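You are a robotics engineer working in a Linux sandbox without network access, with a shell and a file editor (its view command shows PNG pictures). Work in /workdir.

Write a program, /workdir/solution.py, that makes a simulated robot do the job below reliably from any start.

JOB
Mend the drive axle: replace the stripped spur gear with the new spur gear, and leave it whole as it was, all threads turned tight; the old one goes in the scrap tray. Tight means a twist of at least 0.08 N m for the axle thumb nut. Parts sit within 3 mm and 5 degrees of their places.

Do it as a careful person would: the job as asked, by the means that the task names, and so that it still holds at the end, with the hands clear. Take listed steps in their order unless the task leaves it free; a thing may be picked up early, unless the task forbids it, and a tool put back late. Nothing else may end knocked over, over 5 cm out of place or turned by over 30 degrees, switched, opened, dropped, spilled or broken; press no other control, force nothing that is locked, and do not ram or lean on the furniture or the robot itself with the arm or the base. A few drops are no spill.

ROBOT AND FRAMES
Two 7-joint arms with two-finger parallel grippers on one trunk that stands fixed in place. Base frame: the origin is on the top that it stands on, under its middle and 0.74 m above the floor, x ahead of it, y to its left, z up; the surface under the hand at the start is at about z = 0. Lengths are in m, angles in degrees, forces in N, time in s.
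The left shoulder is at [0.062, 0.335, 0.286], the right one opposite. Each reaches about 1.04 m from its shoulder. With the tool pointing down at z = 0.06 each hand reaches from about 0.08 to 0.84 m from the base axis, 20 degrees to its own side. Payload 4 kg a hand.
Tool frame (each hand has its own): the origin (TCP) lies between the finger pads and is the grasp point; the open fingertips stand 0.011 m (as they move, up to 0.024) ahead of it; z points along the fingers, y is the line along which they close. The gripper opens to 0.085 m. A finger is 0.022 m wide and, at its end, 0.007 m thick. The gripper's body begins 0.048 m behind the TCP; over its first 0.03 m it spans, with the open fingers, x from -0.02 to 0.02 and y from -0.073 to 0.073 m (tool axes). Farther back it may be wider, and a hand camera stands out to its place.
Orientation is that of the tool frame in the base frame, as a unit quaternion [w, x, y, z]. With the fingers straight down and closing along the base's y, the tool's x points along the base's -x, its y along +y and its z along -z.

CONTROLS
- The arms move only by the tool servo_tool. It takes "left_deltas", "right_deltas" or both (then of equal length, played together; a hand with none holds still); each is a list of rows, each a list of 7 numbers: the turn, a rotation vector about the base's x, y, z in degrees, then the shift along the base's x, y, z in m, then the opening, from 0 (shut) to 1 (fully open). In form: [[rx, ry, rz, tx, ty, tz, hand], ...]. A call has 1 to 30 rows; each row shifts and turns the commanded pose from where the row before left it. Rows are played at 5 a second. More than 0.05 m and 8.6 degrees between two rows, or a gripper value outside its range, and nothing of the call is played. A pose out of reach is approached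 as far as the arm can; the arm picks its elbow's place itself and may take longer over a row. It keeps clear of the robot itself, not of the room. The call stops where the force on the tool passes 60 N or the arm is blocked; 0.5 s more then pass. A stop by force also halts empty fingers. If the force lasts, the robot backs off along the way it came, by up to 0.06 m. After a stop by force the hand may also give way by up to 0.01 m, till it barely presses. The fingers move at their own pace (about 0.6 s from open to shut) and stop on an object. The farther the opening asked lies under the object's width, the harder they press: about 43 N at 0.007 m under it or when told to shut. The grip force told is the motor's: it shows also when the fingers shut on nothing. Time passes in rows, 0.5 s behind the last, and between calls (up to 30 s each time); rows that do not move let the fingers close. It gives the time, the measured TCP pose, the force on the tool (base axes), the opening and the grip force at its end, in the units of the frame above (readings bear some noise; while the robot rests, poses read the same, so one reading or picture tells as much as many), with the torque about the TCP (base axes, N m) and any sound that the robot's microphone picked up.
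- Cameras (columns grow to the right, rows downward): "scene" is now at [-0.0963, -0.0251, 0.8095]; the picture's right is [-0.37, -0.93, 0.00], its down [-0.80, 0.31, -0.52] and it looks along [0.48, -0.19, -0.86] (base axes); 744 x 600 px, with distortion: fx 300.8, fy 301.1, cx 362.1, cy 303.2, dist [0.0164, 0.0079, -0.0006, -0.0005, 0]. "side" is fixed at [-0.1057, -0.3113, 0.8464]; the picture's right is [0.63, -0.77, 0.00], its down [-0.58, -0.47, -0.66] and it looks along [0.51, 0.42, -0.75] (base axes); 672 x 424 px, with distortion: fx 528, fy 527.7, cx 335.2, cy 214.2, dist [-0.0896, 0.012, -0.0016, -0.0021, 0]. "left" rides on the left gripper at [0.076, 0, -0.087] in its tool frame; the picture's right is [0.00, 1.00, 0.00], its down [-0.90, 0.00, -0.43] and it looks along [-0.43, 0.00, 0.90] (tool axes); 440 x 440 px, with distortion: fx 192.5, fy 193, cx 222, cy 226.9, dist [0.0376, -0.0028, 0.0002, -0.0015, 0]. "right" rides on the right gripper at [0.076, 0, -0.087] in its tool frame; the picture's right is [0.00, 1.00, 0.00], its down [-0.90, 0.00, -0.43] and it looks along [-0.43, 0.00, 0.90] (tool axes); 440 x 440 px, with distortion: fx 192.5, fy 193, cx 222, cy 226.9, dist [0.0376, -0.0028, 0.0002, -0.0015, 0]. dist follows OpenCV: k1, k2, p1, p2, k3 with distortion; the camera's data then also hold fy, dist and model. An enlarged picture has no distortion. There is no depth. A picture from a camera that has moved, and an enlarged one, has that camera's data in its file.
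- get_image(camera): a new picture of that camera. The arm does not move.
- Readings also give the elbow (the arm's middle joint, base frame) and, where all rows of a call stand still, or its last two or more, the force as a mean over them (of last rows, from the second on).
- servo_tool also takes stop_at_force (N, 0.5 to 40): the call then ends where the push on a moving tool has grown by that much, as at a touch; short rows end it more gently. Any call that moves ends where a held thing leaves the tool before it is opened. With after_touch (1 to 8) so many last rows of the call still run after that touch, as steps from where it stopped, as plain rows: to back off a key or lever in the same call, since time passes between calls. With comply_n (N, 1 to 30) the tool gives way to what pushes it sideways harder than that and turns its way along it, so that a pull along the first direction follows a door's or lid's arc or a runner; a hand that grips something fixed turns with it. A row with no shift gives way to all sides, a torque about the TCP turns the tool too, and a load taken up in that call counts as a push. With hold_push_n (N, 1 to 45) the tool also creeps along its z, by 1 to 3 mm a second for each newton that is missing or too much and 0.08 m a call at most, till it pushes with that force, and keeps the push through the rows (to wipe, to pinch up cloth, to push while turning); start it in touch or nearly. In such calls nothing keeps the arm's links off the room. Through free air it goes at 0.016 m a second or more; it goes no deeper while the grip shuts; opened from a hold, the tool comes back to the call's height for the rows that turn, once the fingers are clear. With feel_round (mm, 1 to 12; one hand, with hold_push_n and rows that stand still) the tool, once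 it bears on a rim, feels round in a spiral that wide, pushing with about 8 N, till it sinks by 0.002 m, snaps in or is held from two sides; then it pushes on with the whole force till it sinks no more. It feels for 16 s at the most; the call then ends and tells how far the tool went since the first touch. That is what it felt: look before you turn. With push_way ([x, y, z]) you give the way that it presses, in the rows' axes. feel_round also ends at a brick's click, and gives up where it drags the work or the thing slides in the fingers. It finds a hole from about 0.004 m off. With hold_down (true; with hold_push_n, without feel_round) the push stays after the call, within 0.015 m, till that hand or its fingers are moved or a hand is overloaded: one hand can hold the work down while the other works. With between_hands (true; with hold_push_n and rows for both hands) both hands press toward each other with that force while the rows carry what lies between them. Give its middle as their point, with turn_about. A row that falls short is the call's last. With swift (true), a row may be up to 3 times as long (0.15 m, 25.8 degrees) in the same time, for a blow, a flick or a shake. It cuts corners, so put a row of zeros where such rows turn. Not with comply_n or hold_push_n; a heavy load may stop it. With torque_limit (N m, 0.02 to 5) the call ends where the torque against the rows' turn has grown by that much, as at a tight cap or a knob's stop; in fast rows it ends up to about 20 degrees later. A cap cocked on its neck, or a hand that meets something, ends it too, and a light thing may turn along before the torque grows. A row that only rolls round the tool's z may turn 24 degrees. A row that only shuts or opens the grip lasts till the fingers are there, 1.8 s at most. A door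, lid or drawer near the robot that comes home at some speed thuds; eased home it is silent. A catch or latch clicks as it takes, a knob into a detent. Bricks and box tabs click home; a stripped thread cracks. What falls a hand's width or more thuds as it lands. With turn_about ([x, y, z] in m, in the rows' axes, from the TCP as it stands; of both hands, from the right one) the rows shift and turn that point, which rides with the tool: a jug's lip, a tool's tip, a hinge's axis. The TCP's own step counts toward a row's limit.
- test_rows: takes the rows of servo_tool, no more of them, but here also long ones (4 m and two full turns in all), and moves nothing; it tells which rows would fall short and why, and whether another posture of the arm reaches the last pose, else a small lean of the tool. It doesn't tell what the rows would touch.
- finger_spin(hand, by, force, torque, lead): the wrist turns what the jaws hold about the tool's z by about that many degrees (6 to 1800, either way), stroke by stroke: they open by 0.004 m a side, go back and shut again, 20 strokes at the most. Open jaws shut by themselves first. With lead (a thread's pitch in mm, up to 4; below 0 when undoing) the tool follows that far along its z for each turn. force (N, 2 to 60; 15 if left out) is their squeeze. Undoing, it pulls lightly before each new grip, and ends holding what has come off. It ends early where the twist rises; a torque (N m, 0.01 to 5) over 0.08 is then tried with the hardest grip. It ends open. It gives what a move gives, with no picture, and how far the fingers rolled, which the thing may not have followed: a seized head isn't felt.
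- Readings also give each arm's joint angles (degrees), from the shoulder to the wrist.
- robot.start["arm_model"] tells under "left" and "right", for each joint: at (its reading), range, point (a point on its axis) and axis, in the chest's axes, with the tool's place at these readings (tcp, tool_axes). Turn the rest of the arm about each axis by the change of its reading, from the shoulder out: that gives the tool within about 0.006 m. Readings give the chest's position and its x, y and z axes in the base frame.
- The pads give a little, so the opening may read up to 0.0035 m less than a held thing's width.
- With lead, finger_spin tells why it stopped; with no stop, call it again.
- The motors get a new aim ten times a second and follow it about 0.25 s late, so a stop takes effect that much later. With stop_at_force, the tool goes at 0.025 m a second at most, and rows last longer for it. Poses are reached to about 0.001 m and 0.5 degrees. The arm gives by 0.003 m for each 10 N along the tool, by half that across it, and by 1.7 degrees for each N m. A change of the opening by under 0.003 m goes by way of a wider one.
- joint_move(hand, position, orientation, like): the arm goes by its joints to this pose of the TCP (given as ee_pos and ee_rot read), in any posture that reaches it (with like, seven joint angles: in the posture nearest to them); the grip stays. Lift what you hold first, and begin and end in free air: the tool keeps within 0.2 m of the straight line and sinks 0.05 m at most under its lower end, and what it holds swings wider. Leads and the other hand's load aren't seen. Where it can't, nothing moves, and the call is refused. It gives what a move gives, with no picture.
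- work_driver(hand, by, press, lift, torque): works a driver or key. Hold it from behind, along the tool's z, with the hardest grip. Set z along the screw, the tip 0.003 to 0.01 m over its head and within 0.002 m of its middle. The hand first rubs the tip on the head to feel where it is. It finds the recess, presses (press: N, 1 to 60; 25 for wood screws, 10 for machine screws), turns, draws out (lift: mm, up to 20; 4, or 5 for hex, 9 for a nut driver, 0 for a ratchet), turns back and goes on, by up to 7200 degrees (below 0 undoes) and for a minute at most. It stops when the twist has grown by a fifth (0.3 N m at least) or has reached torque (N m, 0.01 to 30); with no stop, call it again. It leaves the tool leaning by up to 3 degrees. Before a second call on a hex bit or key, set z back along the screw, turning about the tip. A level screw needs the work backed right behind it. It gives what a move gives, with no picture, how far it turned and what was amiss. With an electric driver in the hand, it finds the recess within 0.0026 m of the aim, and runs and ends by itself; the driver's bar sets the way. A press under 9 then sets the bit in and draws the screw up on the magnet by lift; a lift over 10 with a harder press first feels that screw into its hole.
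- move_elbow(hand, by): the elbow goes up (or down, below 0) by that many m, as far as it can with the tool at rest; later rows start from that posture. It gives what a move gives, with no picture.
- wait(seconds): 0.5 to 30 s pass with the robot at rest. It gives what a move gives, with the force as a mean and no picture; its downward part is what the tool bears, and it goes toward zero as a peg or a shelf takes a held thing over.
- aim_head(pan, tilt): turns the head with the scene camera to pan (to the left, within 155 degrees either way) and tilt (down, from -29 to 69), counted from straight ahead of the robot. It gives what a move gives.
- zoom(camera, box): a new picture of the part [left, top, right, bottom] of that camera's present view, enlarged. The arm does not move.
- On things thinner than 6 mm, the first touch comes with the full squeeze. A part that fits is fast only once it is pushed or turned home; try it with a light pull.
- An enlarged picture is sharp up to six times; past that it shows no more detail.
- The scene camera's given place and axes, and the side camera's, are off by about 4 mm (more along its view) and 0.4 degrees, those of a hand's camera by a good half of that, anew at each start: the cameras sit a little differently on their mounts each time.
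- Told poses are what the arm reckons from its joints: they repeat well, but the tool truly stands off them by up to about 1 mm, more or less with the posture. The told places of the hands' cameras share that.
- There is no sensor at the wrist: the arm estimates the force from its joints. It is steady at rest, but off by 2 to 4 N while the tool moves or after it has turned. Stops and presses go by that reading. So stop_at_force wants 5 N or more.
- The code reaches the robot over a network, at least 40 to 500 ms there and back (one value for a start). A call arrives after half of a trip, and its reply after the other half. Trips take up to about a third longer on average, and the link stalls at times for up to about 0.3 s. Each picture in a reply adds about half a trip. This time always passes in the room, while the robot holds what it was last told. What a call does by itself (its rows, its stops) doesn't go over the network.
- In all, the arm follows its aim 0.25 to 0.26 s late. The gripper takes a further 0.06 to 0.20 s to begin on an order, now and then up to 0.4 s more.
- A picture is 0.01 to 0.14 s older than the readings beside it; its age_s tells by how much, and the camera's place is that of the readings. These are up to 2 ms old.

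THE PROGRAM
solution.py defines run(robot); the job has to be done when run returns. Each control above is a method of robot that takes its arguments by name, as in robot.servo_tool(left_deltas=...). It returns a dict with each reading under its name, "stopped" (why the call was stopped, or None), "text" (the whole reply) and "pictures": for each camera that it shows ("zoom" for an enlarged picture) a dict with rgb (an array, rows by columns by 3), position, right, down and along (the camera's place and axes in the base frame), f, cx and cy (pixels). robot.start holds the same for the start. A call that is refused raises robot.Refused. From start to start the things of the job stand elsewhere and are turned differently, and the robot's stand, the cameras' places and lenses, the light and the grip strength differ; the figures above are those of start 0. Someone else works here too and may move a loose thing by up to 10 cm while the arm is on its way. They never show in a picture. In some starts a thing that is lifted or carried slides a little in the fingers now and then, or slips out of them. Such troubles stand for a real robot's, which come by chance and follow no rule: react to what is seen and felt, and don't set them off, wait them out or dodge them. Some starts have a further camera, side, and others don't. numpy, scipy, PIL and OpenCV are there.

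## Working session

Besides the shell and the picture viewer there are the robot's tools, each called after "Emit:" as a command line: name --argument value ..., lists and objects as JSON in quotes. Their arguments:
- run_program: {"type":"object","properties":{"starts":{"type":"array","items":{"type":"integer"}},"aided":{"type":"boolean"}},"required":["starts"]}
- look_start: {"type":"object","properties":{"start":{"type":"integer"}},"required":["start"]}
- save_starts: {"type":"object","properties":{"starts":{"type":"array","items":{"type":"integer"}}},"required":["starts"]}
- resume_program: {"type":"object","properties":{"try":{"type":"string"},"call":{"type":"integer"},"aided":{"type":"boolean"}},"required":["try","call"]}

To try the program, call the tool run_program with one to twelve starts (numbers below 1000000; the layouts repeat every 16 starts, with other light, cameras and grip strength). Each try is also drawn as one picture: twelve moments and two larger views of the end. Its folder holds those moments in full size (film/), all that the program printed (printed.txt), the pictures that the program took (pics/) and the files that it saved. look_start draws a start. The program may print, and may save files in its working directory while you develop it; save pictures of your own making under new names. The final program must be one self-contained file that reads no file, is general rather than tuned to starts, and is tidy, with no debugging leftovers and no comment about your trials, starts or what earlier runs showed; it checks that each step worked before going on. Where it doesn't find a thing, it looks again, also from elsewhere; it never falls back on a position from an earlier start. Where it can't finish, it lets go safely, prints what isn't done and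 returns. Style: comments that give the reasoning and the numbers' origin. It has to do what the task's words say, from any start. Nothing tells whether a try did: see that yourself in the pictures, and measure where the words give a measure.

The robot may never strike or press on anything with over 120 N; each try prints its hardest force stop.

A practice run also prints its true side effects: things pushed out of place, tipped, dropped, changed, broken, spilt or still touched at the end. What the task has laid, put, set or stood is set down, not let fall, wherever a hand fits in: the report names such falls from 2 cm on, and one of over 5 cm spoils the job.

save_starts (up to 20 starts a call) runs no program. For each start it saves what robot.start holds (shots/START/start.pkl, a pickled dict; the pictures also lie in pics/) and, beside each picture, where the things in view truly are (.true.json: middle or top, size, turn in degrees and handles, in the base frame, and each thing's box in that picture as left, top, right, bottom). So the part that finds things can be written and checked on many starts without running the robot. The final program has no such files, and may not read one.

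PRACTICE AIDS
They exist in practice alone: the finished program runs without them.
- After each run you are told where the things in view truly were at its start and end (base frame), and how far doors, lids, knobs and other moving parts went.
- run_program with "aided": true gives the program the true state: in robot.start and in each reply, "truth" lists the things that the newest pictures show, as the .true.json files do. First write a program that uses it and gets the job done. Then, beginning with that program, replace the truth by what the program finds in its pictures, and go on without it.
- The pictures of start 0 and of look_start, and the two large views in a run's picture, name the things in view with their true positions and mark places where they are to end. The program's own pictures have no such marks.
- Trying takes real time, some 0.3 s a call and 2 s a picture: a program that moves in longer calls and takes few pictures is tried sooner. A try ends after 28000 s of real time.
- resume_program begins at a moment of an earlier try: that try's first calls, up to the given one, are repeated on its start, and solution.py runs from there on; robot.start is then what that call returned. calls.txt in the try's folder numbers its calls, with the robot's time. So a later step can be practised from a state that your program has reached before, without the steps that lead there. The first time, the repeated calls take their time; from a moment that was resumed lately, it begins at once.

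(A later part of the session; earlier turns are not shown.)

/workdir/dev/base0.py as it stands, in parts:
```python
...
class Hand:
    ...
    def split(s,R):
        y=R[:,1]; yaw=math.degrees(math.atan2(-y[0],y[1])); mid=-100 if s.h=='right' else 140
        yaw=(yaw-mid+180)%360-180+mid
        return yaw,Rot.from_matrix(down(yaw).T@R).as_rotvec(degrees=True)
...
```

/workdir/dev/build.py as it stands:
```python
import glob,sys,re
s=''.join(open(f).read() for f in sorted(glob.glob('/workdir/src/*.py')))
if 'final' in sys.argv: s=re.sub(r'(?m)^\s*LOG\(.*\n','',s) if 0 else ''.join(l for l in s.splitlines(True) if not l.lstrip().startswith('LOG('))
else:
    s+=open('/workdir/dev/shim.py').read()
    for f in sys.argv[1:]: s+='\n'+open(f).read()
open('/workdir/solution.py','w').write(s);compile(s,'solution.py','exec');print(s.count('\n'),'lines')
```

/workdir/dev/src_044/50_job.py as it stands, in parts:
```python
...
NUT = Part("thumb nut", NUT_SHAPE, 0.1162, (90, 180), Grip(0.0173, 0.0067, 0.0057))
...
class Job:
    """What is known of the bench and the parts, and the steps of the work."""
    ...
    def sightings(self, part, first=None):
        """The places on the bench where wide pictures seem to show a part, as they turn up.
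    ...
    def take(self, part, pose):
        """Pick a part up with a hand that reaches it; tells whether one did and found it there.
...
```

View /workdir/runs/044_start446861/film.png

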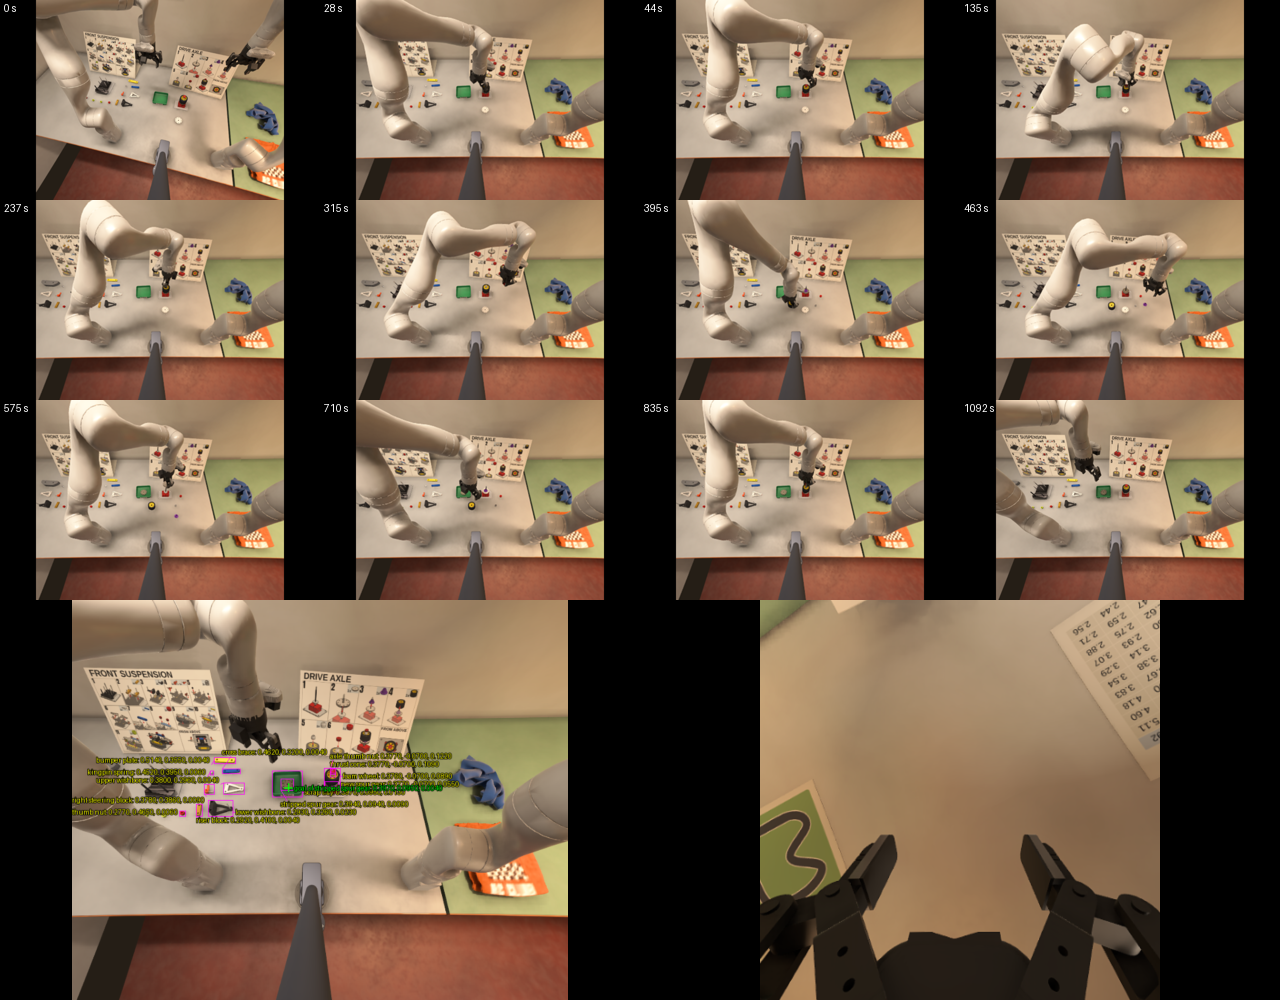

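View /workdir/pics/ends_044.png

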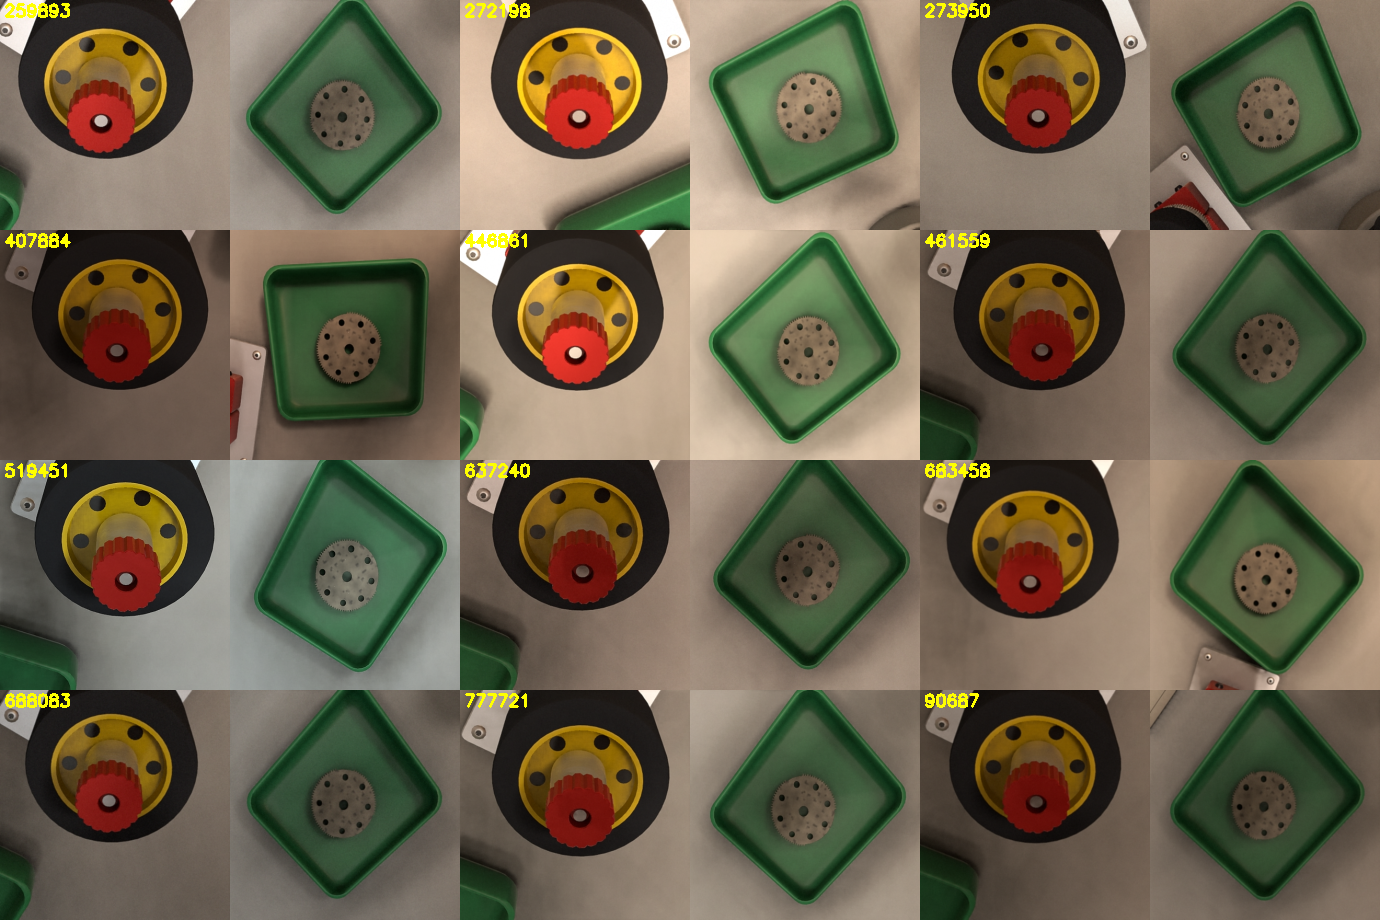

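Emit:
run_program --starts '[35604,391792,515105,90778,464144,356451,908632,551583,205350,170106,161982,561541]'

```text
start 35604: the program ran to its end; ended at 1057 s after 499 calls; force stops 0; side effects: none; picture: runs/045_start35604/film.png
truly, at the start (base frame, m): new spur gear middle [0.46, -0.146, 0.005], turned -131.0 degrees; foam wheel middle [0.377, -0.12, 0.089], turned -90.0 degrees; thrust cone middle [0.377, -0.12, 0.109], turned -90.0 degrees; axle thumb nut middle [0.377, -0.12, 0.122], turned -90.0 degrees; stripped spur gear middle [0.377, -0.12, 0.055], turned -90.0 degrees; scrap top [0.397, 0.045, 0.004], turned -87.0 degrees; scrap tray middle [0.397, 0.045, 0.013], turned -87.0 degrees; drive axle leaflet middle [0.624, -0.034, 0.133], turned -86.0 degrees; upper wishbone middle [0.38, 0.246, 0.004], turned -94.0 degrees; cross brace middle [0.462, 0.27, 0.004], turned -85.0 degrees; bumper plate middle [0.514, 0.305, 0.004], turned -93.0 degrees; lower wishbone middle [0.293, 0.276, 0.023], turned -87.0 degrees; kingpin spring middle [0.452, 0.345, 0.006], turned -90.0 degrees; right steering block middle [0.378, 0.336, 0.009], turned -95.0 degrees; riser block middle [0.292, 0.36, 0.004], turned -86.0 degrees
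truly, at the end (base frame, m): new spur gear middle [0.377, -0.12, 0.055], turned -135.0 degrees; foam wheel middle [0.378, -0.12, 0.089], turned -30.0 degrees; thrust cone middle [0.377, -0.12, 0.109], turned -88.0 degrees; axle thumb nut middle [0.377, -0.12, 0.122], turned 155.0 degrees; stripped spur gear middle [0.398, 0.046, 0.009], turned -74.0 degrees; scrap top [0.397, 0.045, 0.004], turned -87.0 degrees; scrap tray middle [0.397, 0.045, 0.013], turned -87.0 degrees; upper wishbone middle [0.38, 0.246, 0.004], turned -94.0 degrees; lower wishbone middle [0.293, 0.276, 0.023], turned -87.0 degrees; cross brace middle [0.462, 0.27, 0.004], turned -85.0 degrees; drive axle leaflet middle [0.624, -0.034, 0.133], turned -86.0 degrees; right steering block middle [0.378, 0.336, 0.009], turned -95.0 degrees; riser block middle [0.292, 0.36, 0.004], turned -86.0 degrees; kingpin spring middle [0.452, 0.345, 0.006], turned -90.0 degrees; bumper plate middle [0.514, 0.305, 0.004], turned -93.0 degrees; thumb nut middle [0.277, 0.415, 0.006], turned -90.0 degrees
The axle is mended and the stripped gear lies in the scrap tray.

start 391792: the program ran to its end; ended at 1005 s after 487 calls; force stops 0; side effects: none; picture: runs/045_start391792/film.png
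truly, at the start (base frame, m): new spur gear middle [0.26, 0.032, 0.005], turned 86.0 degrees; foam wheel middle [0.377, -0.07, 0.089], turned -90.0 degrees; thrust cone middle [0.377, -0.07, 0.109], turned -90.0 degrees; axle thumb nut middle [0.377, -0.07, 0.122], turned -90.0 degrees; stripped spur gear middle [0.377, -0.07, 0.055], turned -90.0 degrees; scrap top [0.397, 0.095, 0.004], turned -87.0 degrees; drive axle leaflet middle [0.609, -0.025, 0.133], turned -98.0 degrees; scrap tray middle [0.397, 0.095, 0.013], turned -87.0 degrees; upper wishbone middle [0.38, 0.296, 0.004], turned -94.0 degrees; lower wishbone middle [0.293, 0.326, 0.023], turned -87.0 degrees; cross brace middle [0.462, 0.32, 0.004], turned -85.0 degrees
truly, at the end (base frame, m): new spur gear middle [0.377, -0.07, 0.055], turned 85.0 degrees; foam wheel middle [0.378, -0.071, 0.089], turned -90.0 degrees; thrust cone middle [0.377, -0.07, 0.109], turned -88.0 degrees; axle thumb nut middle [0.377, -0.07, 0.122], turned 141.0 degrees; stripped spur gear middle [0.396, 0.096, 0.009], turned -73.0 degrees; scrap top [0.397, 0.095, 0.004], turned -87.0 degrees; scrap tray middle [0.397, 0.095, 0.013], turned -87.0 degrees; upper wishbone middle [0.38, 0.296, 0.004], turned -94.0 degrees; lower wishbone middle [0.293, 0.326, 0.023], turned -87.0 degrees; cross brace middle [0.462, 0.32, 0.004], turned -85.0 degrees; drive axle leaflet middle [0.609, -0.025, 0.133], turned -98.0 degrees; right steering block middle [0.378, 0.386, 0.009], turned -95.0 degrees; riser block middle [0.292, 0.41, 0.004], turned -86.0 degrees; kingpin spring middle [0.452, 0.395, 0.006], turned -90.0 degrees; bumper plate middle [0.514, 0.355, 0.004], turned -93.0 degrees; thumb nut middle [0.277, 0.465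, 0.006], turned -90.0 degrees
The axle is mended and the stripped gear lies in the scrap tray.

start 515105: the program ran to its end; ended at 994 s after 473 calls; force stops 0; side effects: none; picture: runs/045_start515105/film.png
truly, at the start (base frame, m): new spur gear middle [0.275, -0.211, 0.005], turned 56.0 degrees; foam wheel middle [0.277, -0.07, 0.089], turned -90.0 degrees; thrust cone middle [0.277, -0.07, 0.109], turned -90.0 degrees; axle thumb nut middle [0.277, -0.07, 0.122], turned -90.0 degrees; stripped spur gear middle [0.277, -0.07, 0.055], turned -90.0 degrees; scrap top [0.297, 0.095, 0.004], turned -87.0 degrees; drive axle leaflet middle [0.512, -0.142, 0.133], turned -86.0 degrees; scrap tray middle [0.297, 0.095, 0.013], turned -87.0 degrees
truly, at the end (base frame, m): new spur gear middle [0.277, -0.07, 0.055], turned 45.0 degrees; foam wheel middle [0.277, -0.069, 0.089], turned -90.0 degrees; thrust cone middle [0.277, -0.07, 0.109], turned -91.0 degrees; axle thumb nut middle [0.277, -0.07, 0.122], turned -122.0 degrees; stripped spur gear middle [0.299, 0.099, 0.009], turned -74.0 degrees; scrap top [0.297, 0.095, 0.004], turned -87.0 degrees; scrap tray middle [0.297, 0.095, 0.013], turned -87.0 degrees; upper wishbone middle [0.28, 0.296, 0.004], turned -94.0 degrees; lower wishbone middle [0.194, 0.326, 0.023], turned -87.0 degrees; cross brace middle [0.362, 0.32, 0.004], turned -85.0 degrees; right steering block middle [0.278, 0.386, 0.009], turned -95.0 degrees; riser block middle [0.192, 0.41, 0.004], turned -86.0 degrees; kingpin spring middle [0.352, 0.395, 0.006], turned -90.0 degrees; bumper plate middle [0.414, 0.355, 0.004], turned -93.0 degrees; drive axle leaflet middle [0.512, -0.142, 0.133],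 turned -86.0 degrees
The axle is mended and the stripped gear lies in the scrap tray.

start 90778: the program ran to its end; ended at 1017 s after 470 calls; force stops 0; side effects: none; picture: runs/045_start90778/film.png
truly, at the start (base frame, m): new spur gear middle [0.256, -0.064, 0.005], turned -128.0 degrees; foam wheel middle [0.377, -0.07, 0.089], turned -90.0 degrees; thrust cone middle [0.377, -0.07, 0.109], turned -90.0 degrees; axle thumb nut middle [0.377, -0.07, 0.122], turned -90.0 degrees; stripped spur gear middle [0.377, -0.07, 0.055], turned -90.0 degrees; scrap top [0.397, 0.095, 0.004], turned -87.0 degrees; scrap tray middle [0.397, 0.095, 0.013], turned -87.0 degrees; drive axle leaflet middle [0.604, -0.051, 0.133], turned -82.0 degrees; upper wishbone middle [0.38, 0.296, 0.004], turned -94.0 degrees; cross brace middle [0.462, 0.32, 0.004], turned -85.0 degrees; bumper plate middle [0.514, 0.355, 0.004], turned -93.0 degrees; lower wishbone middle [0.293, 0.326, 0.023], turned -87.0 degrees; kingpin spring middle [0.452, 0.395, 0.006], turned -90.0 degrees; right steering block middle [0.378, 0.386, 0.009], turned -95.0 degrees; riser block middle [0.292, 0.41, 0.004], turned -86.0 degrees
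truly, at the end (base frame, m): new spur gear middle [0.377, -0.07, 0.055], turned -135.0 degrees; foam wheel middle [0.376, -0.07, 0.089], turned -90.0 degrees; thrust cone middle [0.377, -0.07, 0.109], turned -89.0 degrees; axle thumb nut middle [0.377, -0.07, 0.122], turned 128.0 degrees; stripped spur gear middle [0.398, 0.096, 0.009], turned -132.0 degrees; scrap top [0.397, 0.095, 0.004], turned -87.0 degrees; scrap tray middle [0.397, 0.095, 0.013], turned -87.0 degrees; upper wishbone middle [0.38, 0.296, 0.004], turned -94.0 degrees; lower wishbone middle [0.293, 0.326, 0.023], turned -87.0 degrees; cross brace middle [0.462, 0.32, 0.004], turned -85.0 degrees; right steering block middle [0.378, 0.386, 0.009], turned -95.0 degrees; drive axle leaflet middle [0.604, -0.051, 0.133], turned -82.0 degrees; riser block middle [0.292, 0.41, 0.004], turned -86.0 degrees; kingpin spring middle [0.452, 0.395, 0.006], turned -90.0 degrees; bumper plate middle [0.514, 0.355, 0.004], turned -93.0 degrees; thumb nut middle [0.277, 0.465, 0.006], turned -90.0 degrees
The axle is mended and the stripped gear lies in the scrap tray.

start 464144: the program ran to its end; ended at 1081 s after 473 calls; force stops 0; side effects: none; picture: runs/045_start464144/film.png
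truly, at the start (base frame, m): new spur gear middle [0.26, 0.032, 0.005], turned 86.0 degrees; foam wheel middle [0.377, -0.07, 0.089], turned -90.0 degrees; thrust cone middle [0.377, -0.07, 0.109], turned -90.0 degrees; axle thumb nut middle [0.377, -0.07, 0.122], turned -90.0 degrees; stripped spur gear middle [0.377, -0.07, 0.055], turned -90.0 degrees; scrap top [0.397, 0.095, 0.004], turned -87.0 degrees; scrap tray middle [0.397, 0.095, 0.013], turned -87.0 degrees; drive axle leaflet middle [0.609, -0.025, 0.133], turned -98.0 degrees; upper wishbone middle [0.38, 0.296, 0.004], turned -94.0 degrees; cross brace middle [0.462, 0.32, 0.004], turned -85.0 degrees; bumper plate middle [0.514, 0.355, 0.004], turned -93.0 degrees; lower wishbone middle [0.293, 0.326, 0.023], turned -87.0 degrees; kingpin spring middle [0.452, 0.395, 0.006], turned -90.0 degrees; right steering block middle [0.378, 0.386, 0.009], turned -95.0 degrees; riser block middle [0.292, 0.41, 0.004], turned -86.0 degrees
truly, at the end (base frame, m): new spur gear middle [0.377, -0.07, 0.055], turned 87.0 degrees; foam wheel middle [0.376, -0.069, 0.089], turned -90.0 degrees; thrust cone middle [0.377, -0.069, 0.109], turned -89.0 degrees; axle thumb nut middle [0.377, -0.07, 0.122], turned 158.0 degrees; stripped spur gear middle [0.395, 0.098, 0.009], turned -13.0 degrees; scrap top [0.397, 0.095, 0.004], turned -87.0 degrees; scrap tray middle [0.397, 0.095, 0.013], turned -87.0 degrees; upper wishbone middle [0.38, 0.296, 0.004], turned -94.0 degrees; lower wishbone middle [0.293, 0.326, 0.023], turned -87.0 degrees; cross brace middle [0.462, 0.32, 0.004], turned -85.0 degrees; drive axle leaflet middle [0.609, -0.025, 0.133], turned -98.0 degrees; right steering block middle [0.378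, 0.386, 0.009], turned -95.0 degrees; riser block middle [0.292, 0.41, 0.004], turned -86.0 degrees; kingpin spring middle [0.452, 0.395, 0.006], turned -90.0 degrees; bumper plate middle [0.514, 0.355, 0.004], turned -93.0 degrees; thumb nut middle [0.277, 0.465, 0.006], turned -90.0 degrees
The axle is mended and the stripped gear lies in the scrap tray.

start 356451: the program ran to its end; ended at 1033 s after 482 calls; force stops 0; side effects: none; picture: runs/045_start356451/film.png
truly, at the start (base frame, m): new spur gear middle [0.35, -0.268, 0.005], turned 35.0 degrees; foam wheel middle [0.327, -0.07, 0.089], turned -90.0 degrees; thrust cone middle [0.327, -0.07, 0.109], turned -90.0 degrees; axle thumb nut middle [0.327, -0.07, 0.122], turned -90.0 degrees; stripped spur gear middle [0.327, -0.07, 0.055], turned -90.0 degrees; scrap top [0.347, 0.095, 0.004], turned -87.0 degrees; drive axle leaflet middle [0.561, 0.039, 0.133], turned -85.0 degrees; scrap tray middle [0.347, 0.095, 0.013], turned -87.0 degrees; upper wishbone middle [0.33, 0.296, 0.004], turned -94.0 degrees; cross brace middle [0.412, 0.32, 0.004], turned -85.0 degrees; lower wishbone middle [0.243, 0.326, 0.023], turned -87.0 degrees; bumper plate middle [0.464, 0.355, 0.004], turned -93.0 degrees
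truly, at the end (base frame, m): new spur gear middle [0.327, -0.07, 0.055], turned 45.0 degrees; foam wheel middle [0.328, -0.069, 0.089], turned -90.0 degrees; thrust cone middle [0.327, -0.07, 0.109], turned -89.0 degrees; axle thumb nut middle [0.327, -0.07, 0.122], turned 139.0 degrees; stripped spur gear middle [0.346, 0.096, 0.009], turned -87.0 degrees; scrap top [0.347, 0.095, 0.004], turned -87.0 degrees; scrap tray middle [0.347, 0.095, 0.013], turned -87.0 degrees; upper wishbone middle [0.33, 0.296, 0.004], turned -94.0 degrees; lower wishbone middle [0.243, 0.326, 0.023], turned -87.0 degrees; drive axle leaflet middle [0.561, 0.039, 0.133], turned -85.0 degrees; cross brace middle [0.412, 0.32, 0.004], turned -85.0 degrees; right steering block middle [0.328, 0.386, 0.009], turned -95.0 degrees; riser block middle [0.242, 0.41, 0.004], turned -86.0 degrees; kingpin spring middle [0.402, 0.395, 0.006], turned -90.0 degrees; bumper plate middle [0.464, 0.355, 0.004], turned -93.0 degrees; thumb nut middle [0.227, 0.465, 0.006], turned -90.0 degrees
The axle is mended and the stripped gear lies in the scrap tray.

start 908632: the program ran to its end; ended at 961 s after 492 calls; force stops 0; side effects: none; picture: runs/045_start908632/film.png
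truly, at the start (base frame, m): new spur gear middle [0.384, -0.107, 0.005], turned 16.0 degrees; foam wheel middle [0.277, -0.07, 0.089], turned -90.0 degrees; thrust cone middle [0.277, -0.07, 0.109], turned -90.0 degrees; axle thumb nut middle [0.277, -0.07, 0.122], turned -90.0 degrees; stripped spur gear middle [0.277, -0.07, 0.055], turned -90.0 degrees; scrap top [0.297, 0.095, 0.004], turned -87.0 degrees; drive axle leaflet middle [0.532, -0.098, 0.133], turned -91.0 degrees; scrap tray middle [0.297, 0.095, 0.013], turned -87.0 degrees; upper wishbone middle [0.28, 0.296, 0.004], turned -94.0 degrees; cross brace middle [0.362, 0.32, 0.004], turned -85.0 degrees; bumper plate middle [0.414, 0.355, 0.004], turned -93.0 degrees
truly, at the end (base frame, m): new spur gear middle [0.277, -0.07, 0.055], turned 135.0 degrees; foam wheel middle [0.277, -0.07, 0.089], turned -90.0 degrees; thrust cone middle [0.277, -0.07, 0.109], turned -90.0 degrees; axle thumb nut middle [0.277, -0.07, 0.122], turned -122.0 degrees; stripped spur gear middle [0.295, 0.097, 0.009], turned -74.0 degrees; scrap top [0.297, 0.095, 0.004], turned -87.0 degrees; scrap tray middle [0.297, 0.095, 0.013], turned -87.0 degrees; upper wishbone middle [0.28, 0.296, 0.004], turned -94.0 degrees; lower wishbone middle [0.193, 0.326, 0.023], turned -87.0 degrees; cross brace middle [0.362, 0.32, 0.004], turned -85.0 degrees; right steering block middle [0.278, 0.386, 0.009], turned -95.0 degrees; riser block middle [0.192, 0.41, 0.004], turned -86.0 degrees; kingpin spring middle [0.352, 0.395, 0.006], turned -90.0 degrees; bumper plate middle [0.414, 0.355, 0.004], turned -93.0 degrees; thumb nut middle [0.177, 0.465, 0.006], turned -90.0 degrees; drive axle leaflet middle [0.532, -0.098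, 0.133], turned -91.0 degrees
The axle is mended and the stripped gear lies in the scrap tray.

start 551583: the program ran to its end; ended at 944 s after 492 calls; force stops 0; side effects: none; picture: runs/045_start551583/film.png
truly, at the start (base frame, m): new spur gear middle [0.198, -0.213, 0.005], turned -38.0 degrees; foam wheel middle [0.277, -0.07, 0.089], turned -90.0 degrees; thrust cone middle [0.277, -0.07, 0.109], turned -90.0 degrees; axle thumb nut middle [0.277, -0.07, 0.122], turned -90.0 degrees; stripped spur gear middle [0.277, -0.07, 0.055], turned -90.0 degrees; scrap top [0.297, 0.095, 0.004], turned -87.0 degrees; drive axle leaflet middle [0.491, -0.08, 0.133], turned -88.0 degrees; scrap tray middle [0.297, 0.095, 0.013], turned -87.0 degrees
truly, at the end (base frame, m): new spur gear middle [0.277, -0.07, 0.055], turned -45.0 degrees; foam wheel middle [0.278, -0.069, 0.089], turned -90.0 degrees; thrust cone middle [0.277, -0.069, 0.109], turned -90.0 degrees; axle thumb nut middle [0.277, -0.07, 0.122], turned 148.0 degrees; stripped spur gear middle [0.297, 0.096, 0.009], turned -103.0 degrees; scrap top [0.297, 0.095, 0.004], turned -87.0 degrees; scrap tray middle [0.297, 0.095, 0.013], turned -87.0 degrees; upper wishbone middle [0.28, 0.296, 0.004], turned -94.0 degrees; lower wishbone middle [0.193, 0.326, 0.023], turned -87.0 degrees; cross brace middle [0.362, 0.32, 0.004], turned -85.0 degrees; right steering block middle [0.278, 0.386, 0.009], turned -95.0 degrees; riser block middle [0.192, 0.41, 0.004], turned -86.0 degrees; kingpin spring middle [0.352, 0.395, 0.006], turned -90.0 degrees; bumper plate middle [0.414, 0.355, 0.004], turned -93.0 degrees; drive axle leaflet middle [0.491, -0.08, 0.133],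 turned -88.0 degrees
The axle is mended and the stripped gear lies in the scrap tray.

start 205350: the program ran to its end; ended at 953 s after 478 calls; force stops 0; side effects: none; picture: runs/045_start205350/film.png
truly, at the start (base frame, m): new spur gear middle [0.228, -0.254, 0.005], turned 69.0 degrees; foam wheel middle [0.175, 0.005, 0.089], turned -45.0 degrees; thrust cone middle [0.175, 0.005, 0.109], turned -45.0 degrees; axle thumb nut middle [0.175, 0.005, 0.122], turned -45.0 degrees; stripped spur gear middle [0.175, 0.005, 0.055], turned -45.0 degrees; scrap top [0.072, 0.136, 0.004], turned -42.0 degrees; drive axle leaflet middle [0.364, 0.165, 0.133], turned -47.0 degrees; blue pit towel middle [0.585, -0.386, 0.021], its own corners [[0.533, -0.385, 0.001], [0.574, -0.498, 0.002], [0.695, -0.284, 0.001], [0.517, -0.302, 0.001]], 26% lying open
truly, at the end (base frame, m): new spur gear middle [0.175, 0.005, 0.055], turned 90.0 degrees; foam wheel middle [0.175, 0.004, 0.089], turned -45.0 degrees; axle thumb nut middle [0.175, 0.005, 0.122], turned -161.0 degrees; stripped spur gear middle [0.074, 0.136, 0.009], turned -16.0 degrees; scrap top [0.072, 0.136, 0.004], turned -42.0 degrees; scrap tray middle [0.072, 0.136, 0.013], turned -42.0 degrees; upper wishbone middle [-0.082, 0.266, 0.004], turned -49.0 degrees; lower wishbone middle [-0.164, 0.226, 0.023], turned -42.0 degrees; cross brace middle [-0.041, 0.341, 0.004], turned -40.0 degrees; right steering block middle [-0.147, 0.328, 0.009], turned -50.0 degrees; riser block middle [-0.225, 0.284, 0.004], turned -41.0 degrees; kingpin spring middle [-0.101, 0.387, 0.006], turned -45.0 degrees; bumper plate middle [-0.029, 0.402, 0.004], turned -48.0 degrees; drive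 axle leaflet middle [0.364, 0.165, 0.133], turned -47.0 degrees; thumb nut middle [-0.274, 0.313, 0.006], turned -45.0 degrees
The axle is mended and the stripped gear lies in the scrap tray.

start 170106: the program ran to its end; ended at 1111 s after 496 calls; force stops 0; side effects: none; picture: runs/045_start170106/film.png
truly, at the start (base frame, m): new spur gear middle [0.256, -0.064, 0.005], turned -128.0 degrees; foam wheel middle [0.377, -0.07, 0.089], turned -90.0 degrees; thrust cone middle [0.377, -0.07, 0.109], turned -90.0 degrees; axle thumb nut middle [0.377, -0.07, 0.122], turned -90.0 degrees; stripped spur gear middle [0.377, -0.07, 0.055], turned -90.0 degrees; scrap top [0.397, 0.095, 0.004], turned -87.0 degrees; scrap tray middle [0.397, 0.095, 0.013], turned -87.0 degrees; drive axle leaflet middle [0.604, -0.051, 0.133], turned -82.0 degrees; upper wishbone middle [0.38, 0.296, 0.004], turned -94.0 degrees; cross brace middle [0.462, 0.32, 0.004], turned -85.0 degrees; bumper plate middle [0.514, 0.355, 0.004], turned -93.0 degrees; lower wishbone middle [0.294, 0.326, 0.023], turned -87.0 degrees; kingpin spring middle [0.452, 0.395, 0.006], turned -90.0 degrees; right steering block middle [0.378, 0.386, 0.009], turned -95.0 degrees
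truly, at the end (base frame, m): new spur gear middle [0.377, -0.07, 0.055], turned -89.0 degrees; foam wheel middle [0.376, -0.07, 0.089], turned -90.0 degrees; thrust cone middle [0.377, -0.07, 0.109], turned -89.0 degrees; axle thumb nut middle [0.377, -0.07, 0.122], turned 143.0 degrees; stripped spur gear middle [0.393, 0.095, 0.009], turned -14.0 degrees; scrap top [0.397, 0.095, 0.004], turned -87.0 degrees; scrap tray middle [0.397, 0.095, 0.013], turned -87.0 degrees; upper wishbone middle [0.38, 0.296, 0.004], turned -94.0 degrees; lower wishbone middle [0.294, 0.326, 0.023], turned -87.0 degrees; cross brace middle [0.462, 0.32, 0.004], turned -85.0 degrees; right steering block middle [0.378, 0.386, 0.009], turned -95.0 degrees; drive axle leaflet middle [0.604, -0.051, 0.133], turned -82.0 degrees; riser block middle [0.292, 0.41, 0.004], turned -86.0 degrees; kingpin spring middle [0.452, 0.395, 0.006], turned -90.0 degrees; bumper plate middle [0.514, 0.355, 0.004], turned -93.0 degrees; thumb nut middle [0.277, 0.465, 0.006], turned -90.0 degrees
The axle is mended and the stripped gear lies in the scrap tray.

start 161982: the program ran to its end; ended at 1059 s after 548 calls; force stops 0; side effects: none; picture: runs/045_start161982/film.png
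truly, at the start (base frame, m): new spur gear middle [0.317, -0.078, 0.005], turned -38.0 degrees; foam wheel middle [0.175, 0.005, 0.089], turned -45.0 degrees; thrust cone middle [0.175, 0.005, 0.109], turned -45.0 degrees; axle thumb nut middle [0.175, 0.005, 0.122], turned -45.0 degrees; stripped spur gear middle [0.175, 0.005, 0.055], turned -45.0 degrees; scrap top [0.124, -0.085, 0.004], turned 37.0 degrees; drive axle leaflet middle [0.34, 0.172, 0.133], turned -44.0 degrees; scrap tray middle [0.124, -0.085, 0.013], turned 37.0 degrees
truly, at the end (base frame, m): new spur gear middle [0.175, 0.005, 0.055], turned -45.0 degrees; foam wheel middle [0.174, 0.005, 0.089], turned -45.0 degrees; thrust cone middle [0.174, 0.005, 0.109], turned -51.0 degrees; axle thumb nut middle [0.175, 0.005, 0.122], turned -160.0 degrees; stripped spur gear middle [0.123, -0.083, 0.009], turned -54.0 degrees; scrap top [0.124, -0.085, 0.004], turned 37.0 degrees; scrap tray middle [0.124, -0.085, 0.013], turned 37.0 degrees; drive axle leaflet middle [0.34, 0.172, 0.133], turned -44.0 degrees; upper wishbone middle [-0.082, 0.266, 0.004], turned -49.0 degrees
The axle is mended and the stripped gear lies in the scrap tray.

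start 561541: the program ran to its end; ended at 1039 s after 493 calls; force stops 0; side effects: none; picture: runs/045_start561541/film.png
truly, at the start (base frame, m): new spur gear middle [0.436, -0.196, 0.005], turned 55.0 degrees; foam wheel middle [0.377, -0.12, 0.089], turned -90.0 degrees; thrust cone middle [0.377, -0.12, 0.109], turned -90.0 degrees; axle thumb nut middle [0.377, -0.12, 0.122], turned -90.0 degrees; stripped spur gear middle [0.377, -0.12, 0.055], turned -90.0 degrees; scrap top [0.397, 0.045, 0.004], turned -87.0 degrees; drive axle leaflet middle [0.601, -0.053, 0.133], turned -95.0 degrees; scrap tray middle [0.397, 0.045, 0.013], turned -87.0 degrees; cross brace middle [0.462, 0.27, 0.004], turned -85.0 degrees; bumper plate middle [0.514, 0.305, 0.004], turned -93.0 degrees; upper wishbone middle [0.38, 0.246, 0.004], turned -94.0 degrees; kingpin spring middle [0.452, 0.345, 0.006], turned -90.0 degrees; right steering block middle [0.378, 0.336, 0.009], turned -95.0 degrees
truly, at the end (base frame, m): new spur gear middle [0.377, -0.12, 0.055], turned 179.0 degrees; foam wheel middle [0.376, -0.12, 0.089], turned -89.0 degrees; thrust cone middle [0.377, -0.12, 0.109], turned -88.0 degrees; axle thumb nut middle [0.377, -0.12, 0.122], turned 161.0 degrees; stripped spur gear middle [0.395, 0.046, 0.009], turned -135.0 degrees; scrap top [0.397, 0.045, 0.004], turned -87.0 degrees; scrap tray middle [0.397, 0.045, 0.013], turned -87.0 degrees; upper wishbone middle [0.38, 0.246, 0.004], turned -94.0 degrees; lower wishbone middle [0.293, 0.276, 0.023], turned -87.0 degrees; cross brace middle [0.462, 0.27, 0.004], turned -85.0 degrees; drive axle leaflet middle [0.601, -0.053, 0.133], turned -95.0 degrees; right steering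 block middle [0.378, 0.336, 0.009], turned -95.0 degrees; riser block middle [0.292, 0.36, 0.004], turned -86.0 degrees; kingpin spring middle [0.452, 0.345, 0.006], turned -90.0 degrees; bumper plate middle [0.514, 0.305, 0.004], turned -93.0 degrees; thumb nut middle [0.277, 0.415, 0.006], turned -90.0 degrees
The axle is mended and the stripped gear lies in the scrap tray.
```

```bash
cd /workdir && python - <<'E'
import glob,cv2,numpy as np,re
ims=[]
for d in sorted(glob.glob('runs/045_*')):
    z=sorted(glob.glob(d+'/pics/*zoom*.png'),key=lambda f:int(re.findall(r'\d+',f.split('/')[-1])[0]))
    pair=[cv2.resize(cv2.imread(f),(200,200),interpolation=cv2.INTER_AREA) for f in (z[-3],z[-1])]
    im=np.hstack(pair);cv2.putText(im,d.split('start')[1],(4,16),0,0.55,(0,255,255),2);ims.append(im)
cv2.imwrite('pics/ends_045.png',np.vstack([np.hstack(ims[i:i+3]) for i in range(0,12,3)]))
E
for r in 041_start26 043_start2 040_start30 040_start31 040_start11; do echo "-- $r"; awk '/===== put on the thumb/{f=1} f' runs/$r/log.txt | grep " spin \|TRUE axle thumb" | tail -6 | sed -E 's/ t [0-9.]+ .* \| / /' | cut -c1-150; done; grep -l -i "crack" runs/*/log.txt runs/*/printed.txt 2>/dev/null | head; grep -il "torque" runs/00*/printed.txt runs/01*/printed.txt | head
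```

```text
-- 041_start26
  #485 spin  ['fingers rolled: 900.0', 'strokes: 6']
      TRUE axle thumb nut [0.377, -0.07, 0.123] 159.0 0
  #499 spin the twist at the wrist rose to the torque asked for ['fingers rolled: 351.0', 'strokes: 4']
      TRUE axle thumb nut [0.377, -0.07, 0.122] 153.0 0
  #515 spin the twist at the wrist rose to the torque asked for ['fingers rolled: 2.0', 'strokes: 2']
      TRUE axle thumb nut [0.377, -0.07, 0.122] 154.0 0
-- 043_start2
  #740 spin  ['fingers rolled: 900.0', 'strokes: 6']
      TRUE axle thumb nut [0.277, -0.12, 0.123] -34.0 0
  #755 spin the twist at the wrist rose to the torque asked for ['fingers rolled: 350.0', 'strokes: 4']
      TRUE axle thumb nut [0.277, -0.12, 0.122] -38.0 0
  #769 spin the twist at the wrist rose to the torque asked for ['fingers rolled: 1.0', 'strokes: 2']
      TRUE axle thumb nut [0.277, -0.12, 0.122] -37.0 0
-- 040_start30
  #636 spin  ['fingers rolled: 900.0', 'strokes: 6']
      TRUE axle thumb nut [0.175, 0.005, 0.123] -40.0 0
  #649 spin the twist at the wrist rose to the torque asked for ['fingers rolled: 339.0', 'strokes: 4']
      TRUE axle thumb nut [0.175, 0.005, 0.122] -40.0 0
  #665 spin the twist at the wrist rose to the torque asked for ['fingers rolled: 2.0', 'strokes: 2']
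      TRUE axle thumb nut [0.175, 0.005, 0.122] -41.0 0
-- 040_start31
  #544 spin  ['fingers rolled: 900.0', 'strokes: 6']
      TRUE axle thumb nut [0.277, -0.07, 0.123] -121.0 0
  #560 spin the twist at the wrist rose to the torque asked for ['fingers rolled: 361.0', 'strokes: 4']
      TRUE axle thumb nut [0.277, -0.07, 0.122] -137.0 0
  #576 spin the twist at the wrist rose to the torque asked for ['fingers rolled: 2.0', 'strokes: 2']
      TRUE axle thumb nut [0.277, -0.07, 0.122] -135.0 0
-- 040_start11
  #521 spin  ['fingers rolled: 900.0', 'strokes: 6']
      TRUE axle thumb nut [0.277, -0.17, 0.123] -127.0 0
  #537 spin the twist at the wrist rose to the torque asked for ['fingers rolled: 340.0', 'strokes: 4']
      TRUE axle thumb nut [0.277, -0.17, 0.122] -127.0 0
  #550 spin the twist at the wrist rose to the torque asked for ['fingers rolled: 2.0', 'strokes: 2']
      TRUE axle thumb nut [0.277, -0.17, 0.122] -126.0 0
runs/002_start0/printed.txt
runs/005_start0/printed.txt
runs/007_start0/printed.txt
```

View /workdir/pics/ends_045.png

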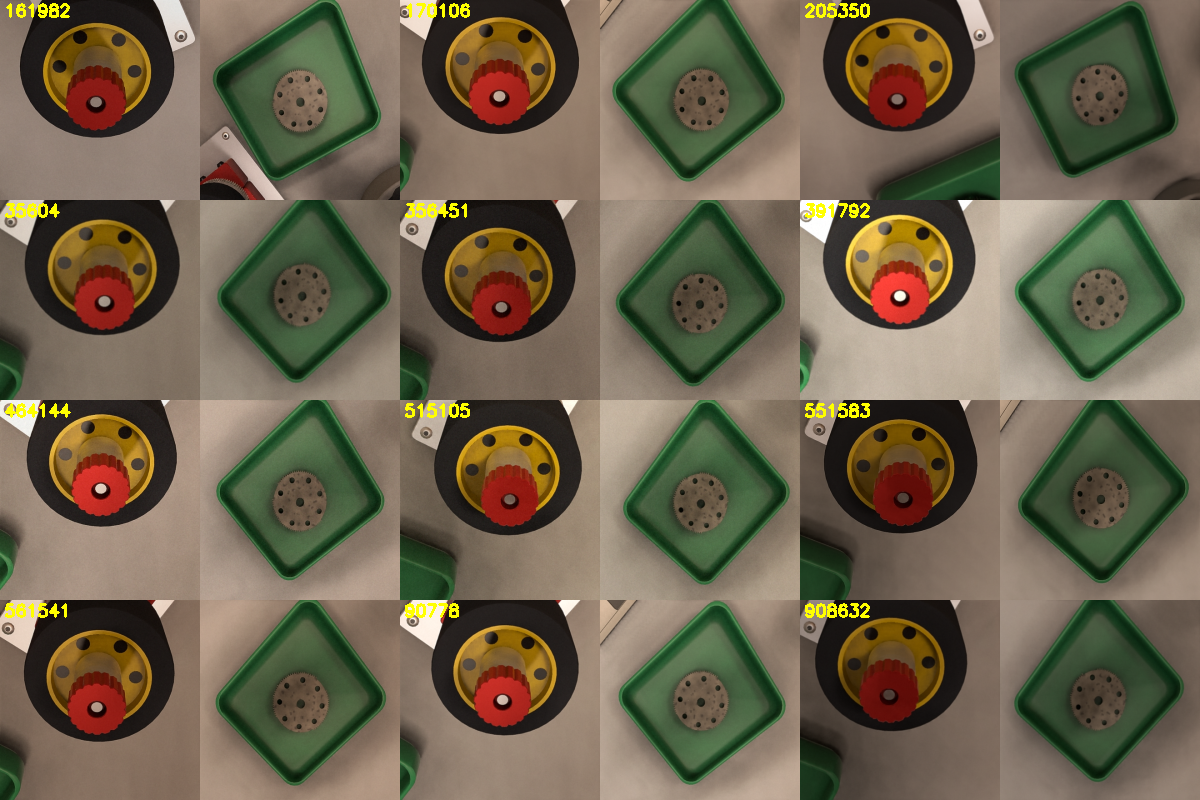

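```bash
cd /workdir && cmp solution.py dev/final_c.py && grep -h "^shelf" runs/043_start26/log.txt runs/043_start2/log.txt | awk '$5>=0.6' | cut -c1-100; ls runs/043_start21/state0[234]*; python dev/build.py $(ls runs/043_start21/state03*)
```

```text
shelf foam wheel 0.072 0.93 (array([-0.84, -2.53, 23.47]), 1)
runs/043_start21/state02_call24.py
runs/043_start21/state03_call81.py
runs/043_start21/state04_call392.py
1821 lines
```

Emit:
resume_program --try "043_start21" --call 81 --aided true

```text
start 21: the program ran to its end; ended at 705 s after 352 calls; force stops 0; side effects: none; picture: runs/046_start21/film.png
truly, at the start (base frame, m): new spur gear middle [0.436, -0.196, 0.005], turned 55.0 degrees; foam wheel middle [0.377, -0.12, 0.089], turned -90.0 degrees; thrust cone middle [0.377, -0.12, 0.109], turned -90.0 degrees; axle thumb nut middle [0.377, -0.12, 0.122], turned -90.0 degrees; stripped spur gear middle [0.377, -0.12, 0.055], turned -90.0 degrees; scrap top [0.397, 0.045, 0.004], turned -87.0 degrees; drive axle leaflet middle [0.601, -0.053, 0.133], turned -95.0 degrees; scrap tray middle [0.397, 0.045, 0.013], turned -87.0 degrees; upper wishbone middle [0.38, 0.246, 0.004], turned -94.0 degrees; cross brace middle [0.462, 0.27, 0.004], turned -85.0 degrees; bumper plate middle [0.514, 0.305, 0.004], turned -93.0 degrees; lower wishbone middle [0.293, 0.276, 0.023], turned -87.0 degrees
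truly, at the end (base frame, m): new spur gear middle [0.436, -0.196, 0.005], turned 55.0 degrees; foam wheel middle [0.376, -0.121, 0.09], turned -91.0 degrees; thrust cone middle [0.377, -0.12, 0.11], turned -94.0 degrees; axle thumb nut middle [0.366, -0.146, 0.11], turned 155.0 degrees; stripped spur gear middle [0.377, -0.12, 0.055], turned -90.0 degrees; scrap top [0.397, 0.045, 0.004], turned -87.0 degrees; scrap tray middle [0.397, 0.045, 0.013], turned -87.0 degrees; drive axle leaflet middle [0.601, -0.053, 0.133], turned -95.0 degrees; upper wishbone middle [0.38, 0.246, 0.004], turned -94.0 degrees; lower wishbone middle [0.293, 0.276, 0.023], turned -87.0 degrees; cross brace middle [0.462, 0.27, 0.004], turned -85.0 degrees
Trying again: something is in the fingers' way.
Trying again: something is in the fingers' way.
Trying again: something is in the fingers' way.
Trying again: the thrust cone is not to be found within reach.
Trying again: the thrust cone is not to be found within reach.
Trying again: the thrust cone is not to be found within reach.
Trying again: the thrust cone is not to be found within reach.
Stopped: the thrust cone is not to be found within reach. Not done: take off the thrust cone; take off the foam wheel; take off the drive hub; lay the stripped gear in the scrap tray; put on the new gear; put on the drive hub; put on the foam wheel; put on the thrust cone; put on the thumb nut; see that the stripped gear is still in the tray.
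```

```bash
cd /workdir && cat > dev/probe_absent.py <<'E'
_steps3=Job.steps
def _seek(j,part):
    j.lost_at=j.axle
    for pose in j.sightings(part):
        if j.take(part,pose): return
def _steps4(j): return _steps3(j)[:2]+[('seek absent nut',_seek,j,NUT)]
Job.steps=_steps4
E
python dev/build.py dev/probe_absent.py
```

```text
1826 lines
```

Emit:
run_program --starts '[21,14]' --aided true

```text
start 21: the program ran to its end; ended at 472 s after 376 calls; force stops 0; side effects: none; picture: runs/047_start21/film.png
truly, at the start (base frame, m): new spur gear middle [0.436, -0.196, 0.005], turned 55.0 degrees; foam wheel middle [0.377, -0.12, 0.089], turned -90.0 degrees; thrust cone middle [0.377, -0.12, 0.109], turned -90.0 degrees; axle thumb nut middle [0.377, -0.12, 0.122], turned -90.0 degrees; stripped spur gear middle [0.377, -0.12, 0.055], turned -90.0 degrees; scrap top [0.397, 0.045, 0.004], turned -87.0 degrees; drive axle leaflet middle [0.601, -0.053, 0.133], turned -95.0 degrees; scrap tray middle [0.397, 0.045, 0.013], turned -87.0 degrees; upper wishbone middle [0.38, 0.246, 0.004], turned -94.0 degrees; cross brace middle [0.462, 0.27, 0.004], turned -85.0 degrees; bumper plate middle [0.514, 0.305, 0.004], turned -93.0 degrees; lower wishbone middle [0.293, 0.276, 0.023], turned -87.0 degrees
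truly, at the end (base frame, m): new spur gear middle [0.436, -0.196, 0.005], turned 55.0 degrees; foam wheel middle [0.377, -0.12, 0.089], turned -90.0 degrees; thrust cone middle [0.377, -0.12, 0.109], turned -90.0 degrees; axle thumb nut middle [0.377, -0.12, 0.122], turned -90.0 degrees; stripped spur gear middle [0.377, -0.12, 0.055], turned -90.0 degrees; scrap top [0.397, 0.045, 0.004], turned -87.0 degrees; scrap tray middle [0.397, 0.045, 0.013], turned -87.0 degrees; drive axle leaflet middle [0.601, -0.053, 0.133], turned -95.0 degrees; upper wishbone middle [0.38, 0.246, 0.004], turned -94.0 degrees; lower wishbone middle [0.293, 0.276, 0.023], turned -87.0 degrees; cross brace middle [0.462, 0.27, 0.004], turned -85.0 degrees
Trying again: the thumb nut is not to be found within reach.
Trying again: the thumb nut is not to be found within reach.
Trying again: the thumb nut is not to be found within reach.
Trying again: the thumb nut is not to be found within reach.
Trying again: the thumb nut is not to be found within reach.
Trying again: the thumb nut is not to be found within reach.
Trying again: the thumb nut is not to be found within reach.
Stopped: the thumb nut is not to be found within reach. Not done: seek absent nut.

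start 14: the program ran to its end; ended at 644 s after 479 calls; force stops 0; side effects: none; picture: runs/047_start14/film.png
truly, at the start (base frame, m): new spur gear middle [0.317, -0.078, 0.005], turned -38.0 degrees; foam wheel middle [0.175, 0.005, 0.089], turned -45.0 degrees; thrust cone middle [0.175, 0.005, 0.109], turned -45.0 degrees; axle thumb nut middle [0.175, 0.005, 0.122], turned -45.0 degrees; stripped spur gear middle [0.175, 0.005, 0.055], turned -45.0 degrees; scrap top [0.124, -0.085, 0.004], turned 37.0 degrees; drive axle leaflet middle [0.34, 0.172, 0.133], turned -44.0 degrees; blue pit towel middle [0.585, -0.386, 0.021], its own corners [[0.533, -0.385, 0.001], [0.574, -0.498, 0.002], [0.695, -0.284, 0.001], [0.517, -0.302, 0.001]], 26% lying open; folded club t-shirt middle [0.362, -0.547, 0.031], turned -44.0 degrees; folded club t-shirt middle [0.361, -0.542, 0.01], turned -46.0 degrees
truly, at the end (base frame, m): new spur gear middle [0.317, -0.078, 0.005], turned -38.0 degrees; foam wheel middle [0.175, 0.005, 0.089], turned -45.0 degrees; thrust cone middle [0.175, 0.005, 0.109], turned -45.0 degrees; axle thumb nut middle [0.175, 0.005, 0.122], turned -45.0 degrees; stripped spur gear middle [0.175, 0.005, 0.055], turned -45.0 degrees; scrap top [0.124, -0.085, 0.004], turned 37.0 degrees; drive axle leaflet middle [0.34, 0.172, 0.133], turned -44.0 degrees; scrap tray middle [0.124, -0.085, 0.013], turned 37.0 degrees; upper wishbone middle [-0.082, 0.266, 0.004], turned -49.0 degrees; cross brace middle [-0.041, 0.341, 0.004], turned -40.0 degrees; lower wishbone middle [-0.164, 0.226, 0.023], turned -42.0 degrees
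Trying again: the thumb nut is not to be found within reach.
Trying again: the thumb nut is not to be found within reach.
Trying again: the thumb nut is not to be found within reach.
Trying again: the thumb nut is not to be found within reach.
Trying again: the thumb nut is not to be found within reach.
Trying again: the thumb nut is not to be found within reach.
Trying again: the thumb nut is not to be found within reach.
Stopped: the thumb nut is not to be found within reach. Not done: seek absent nut.
```

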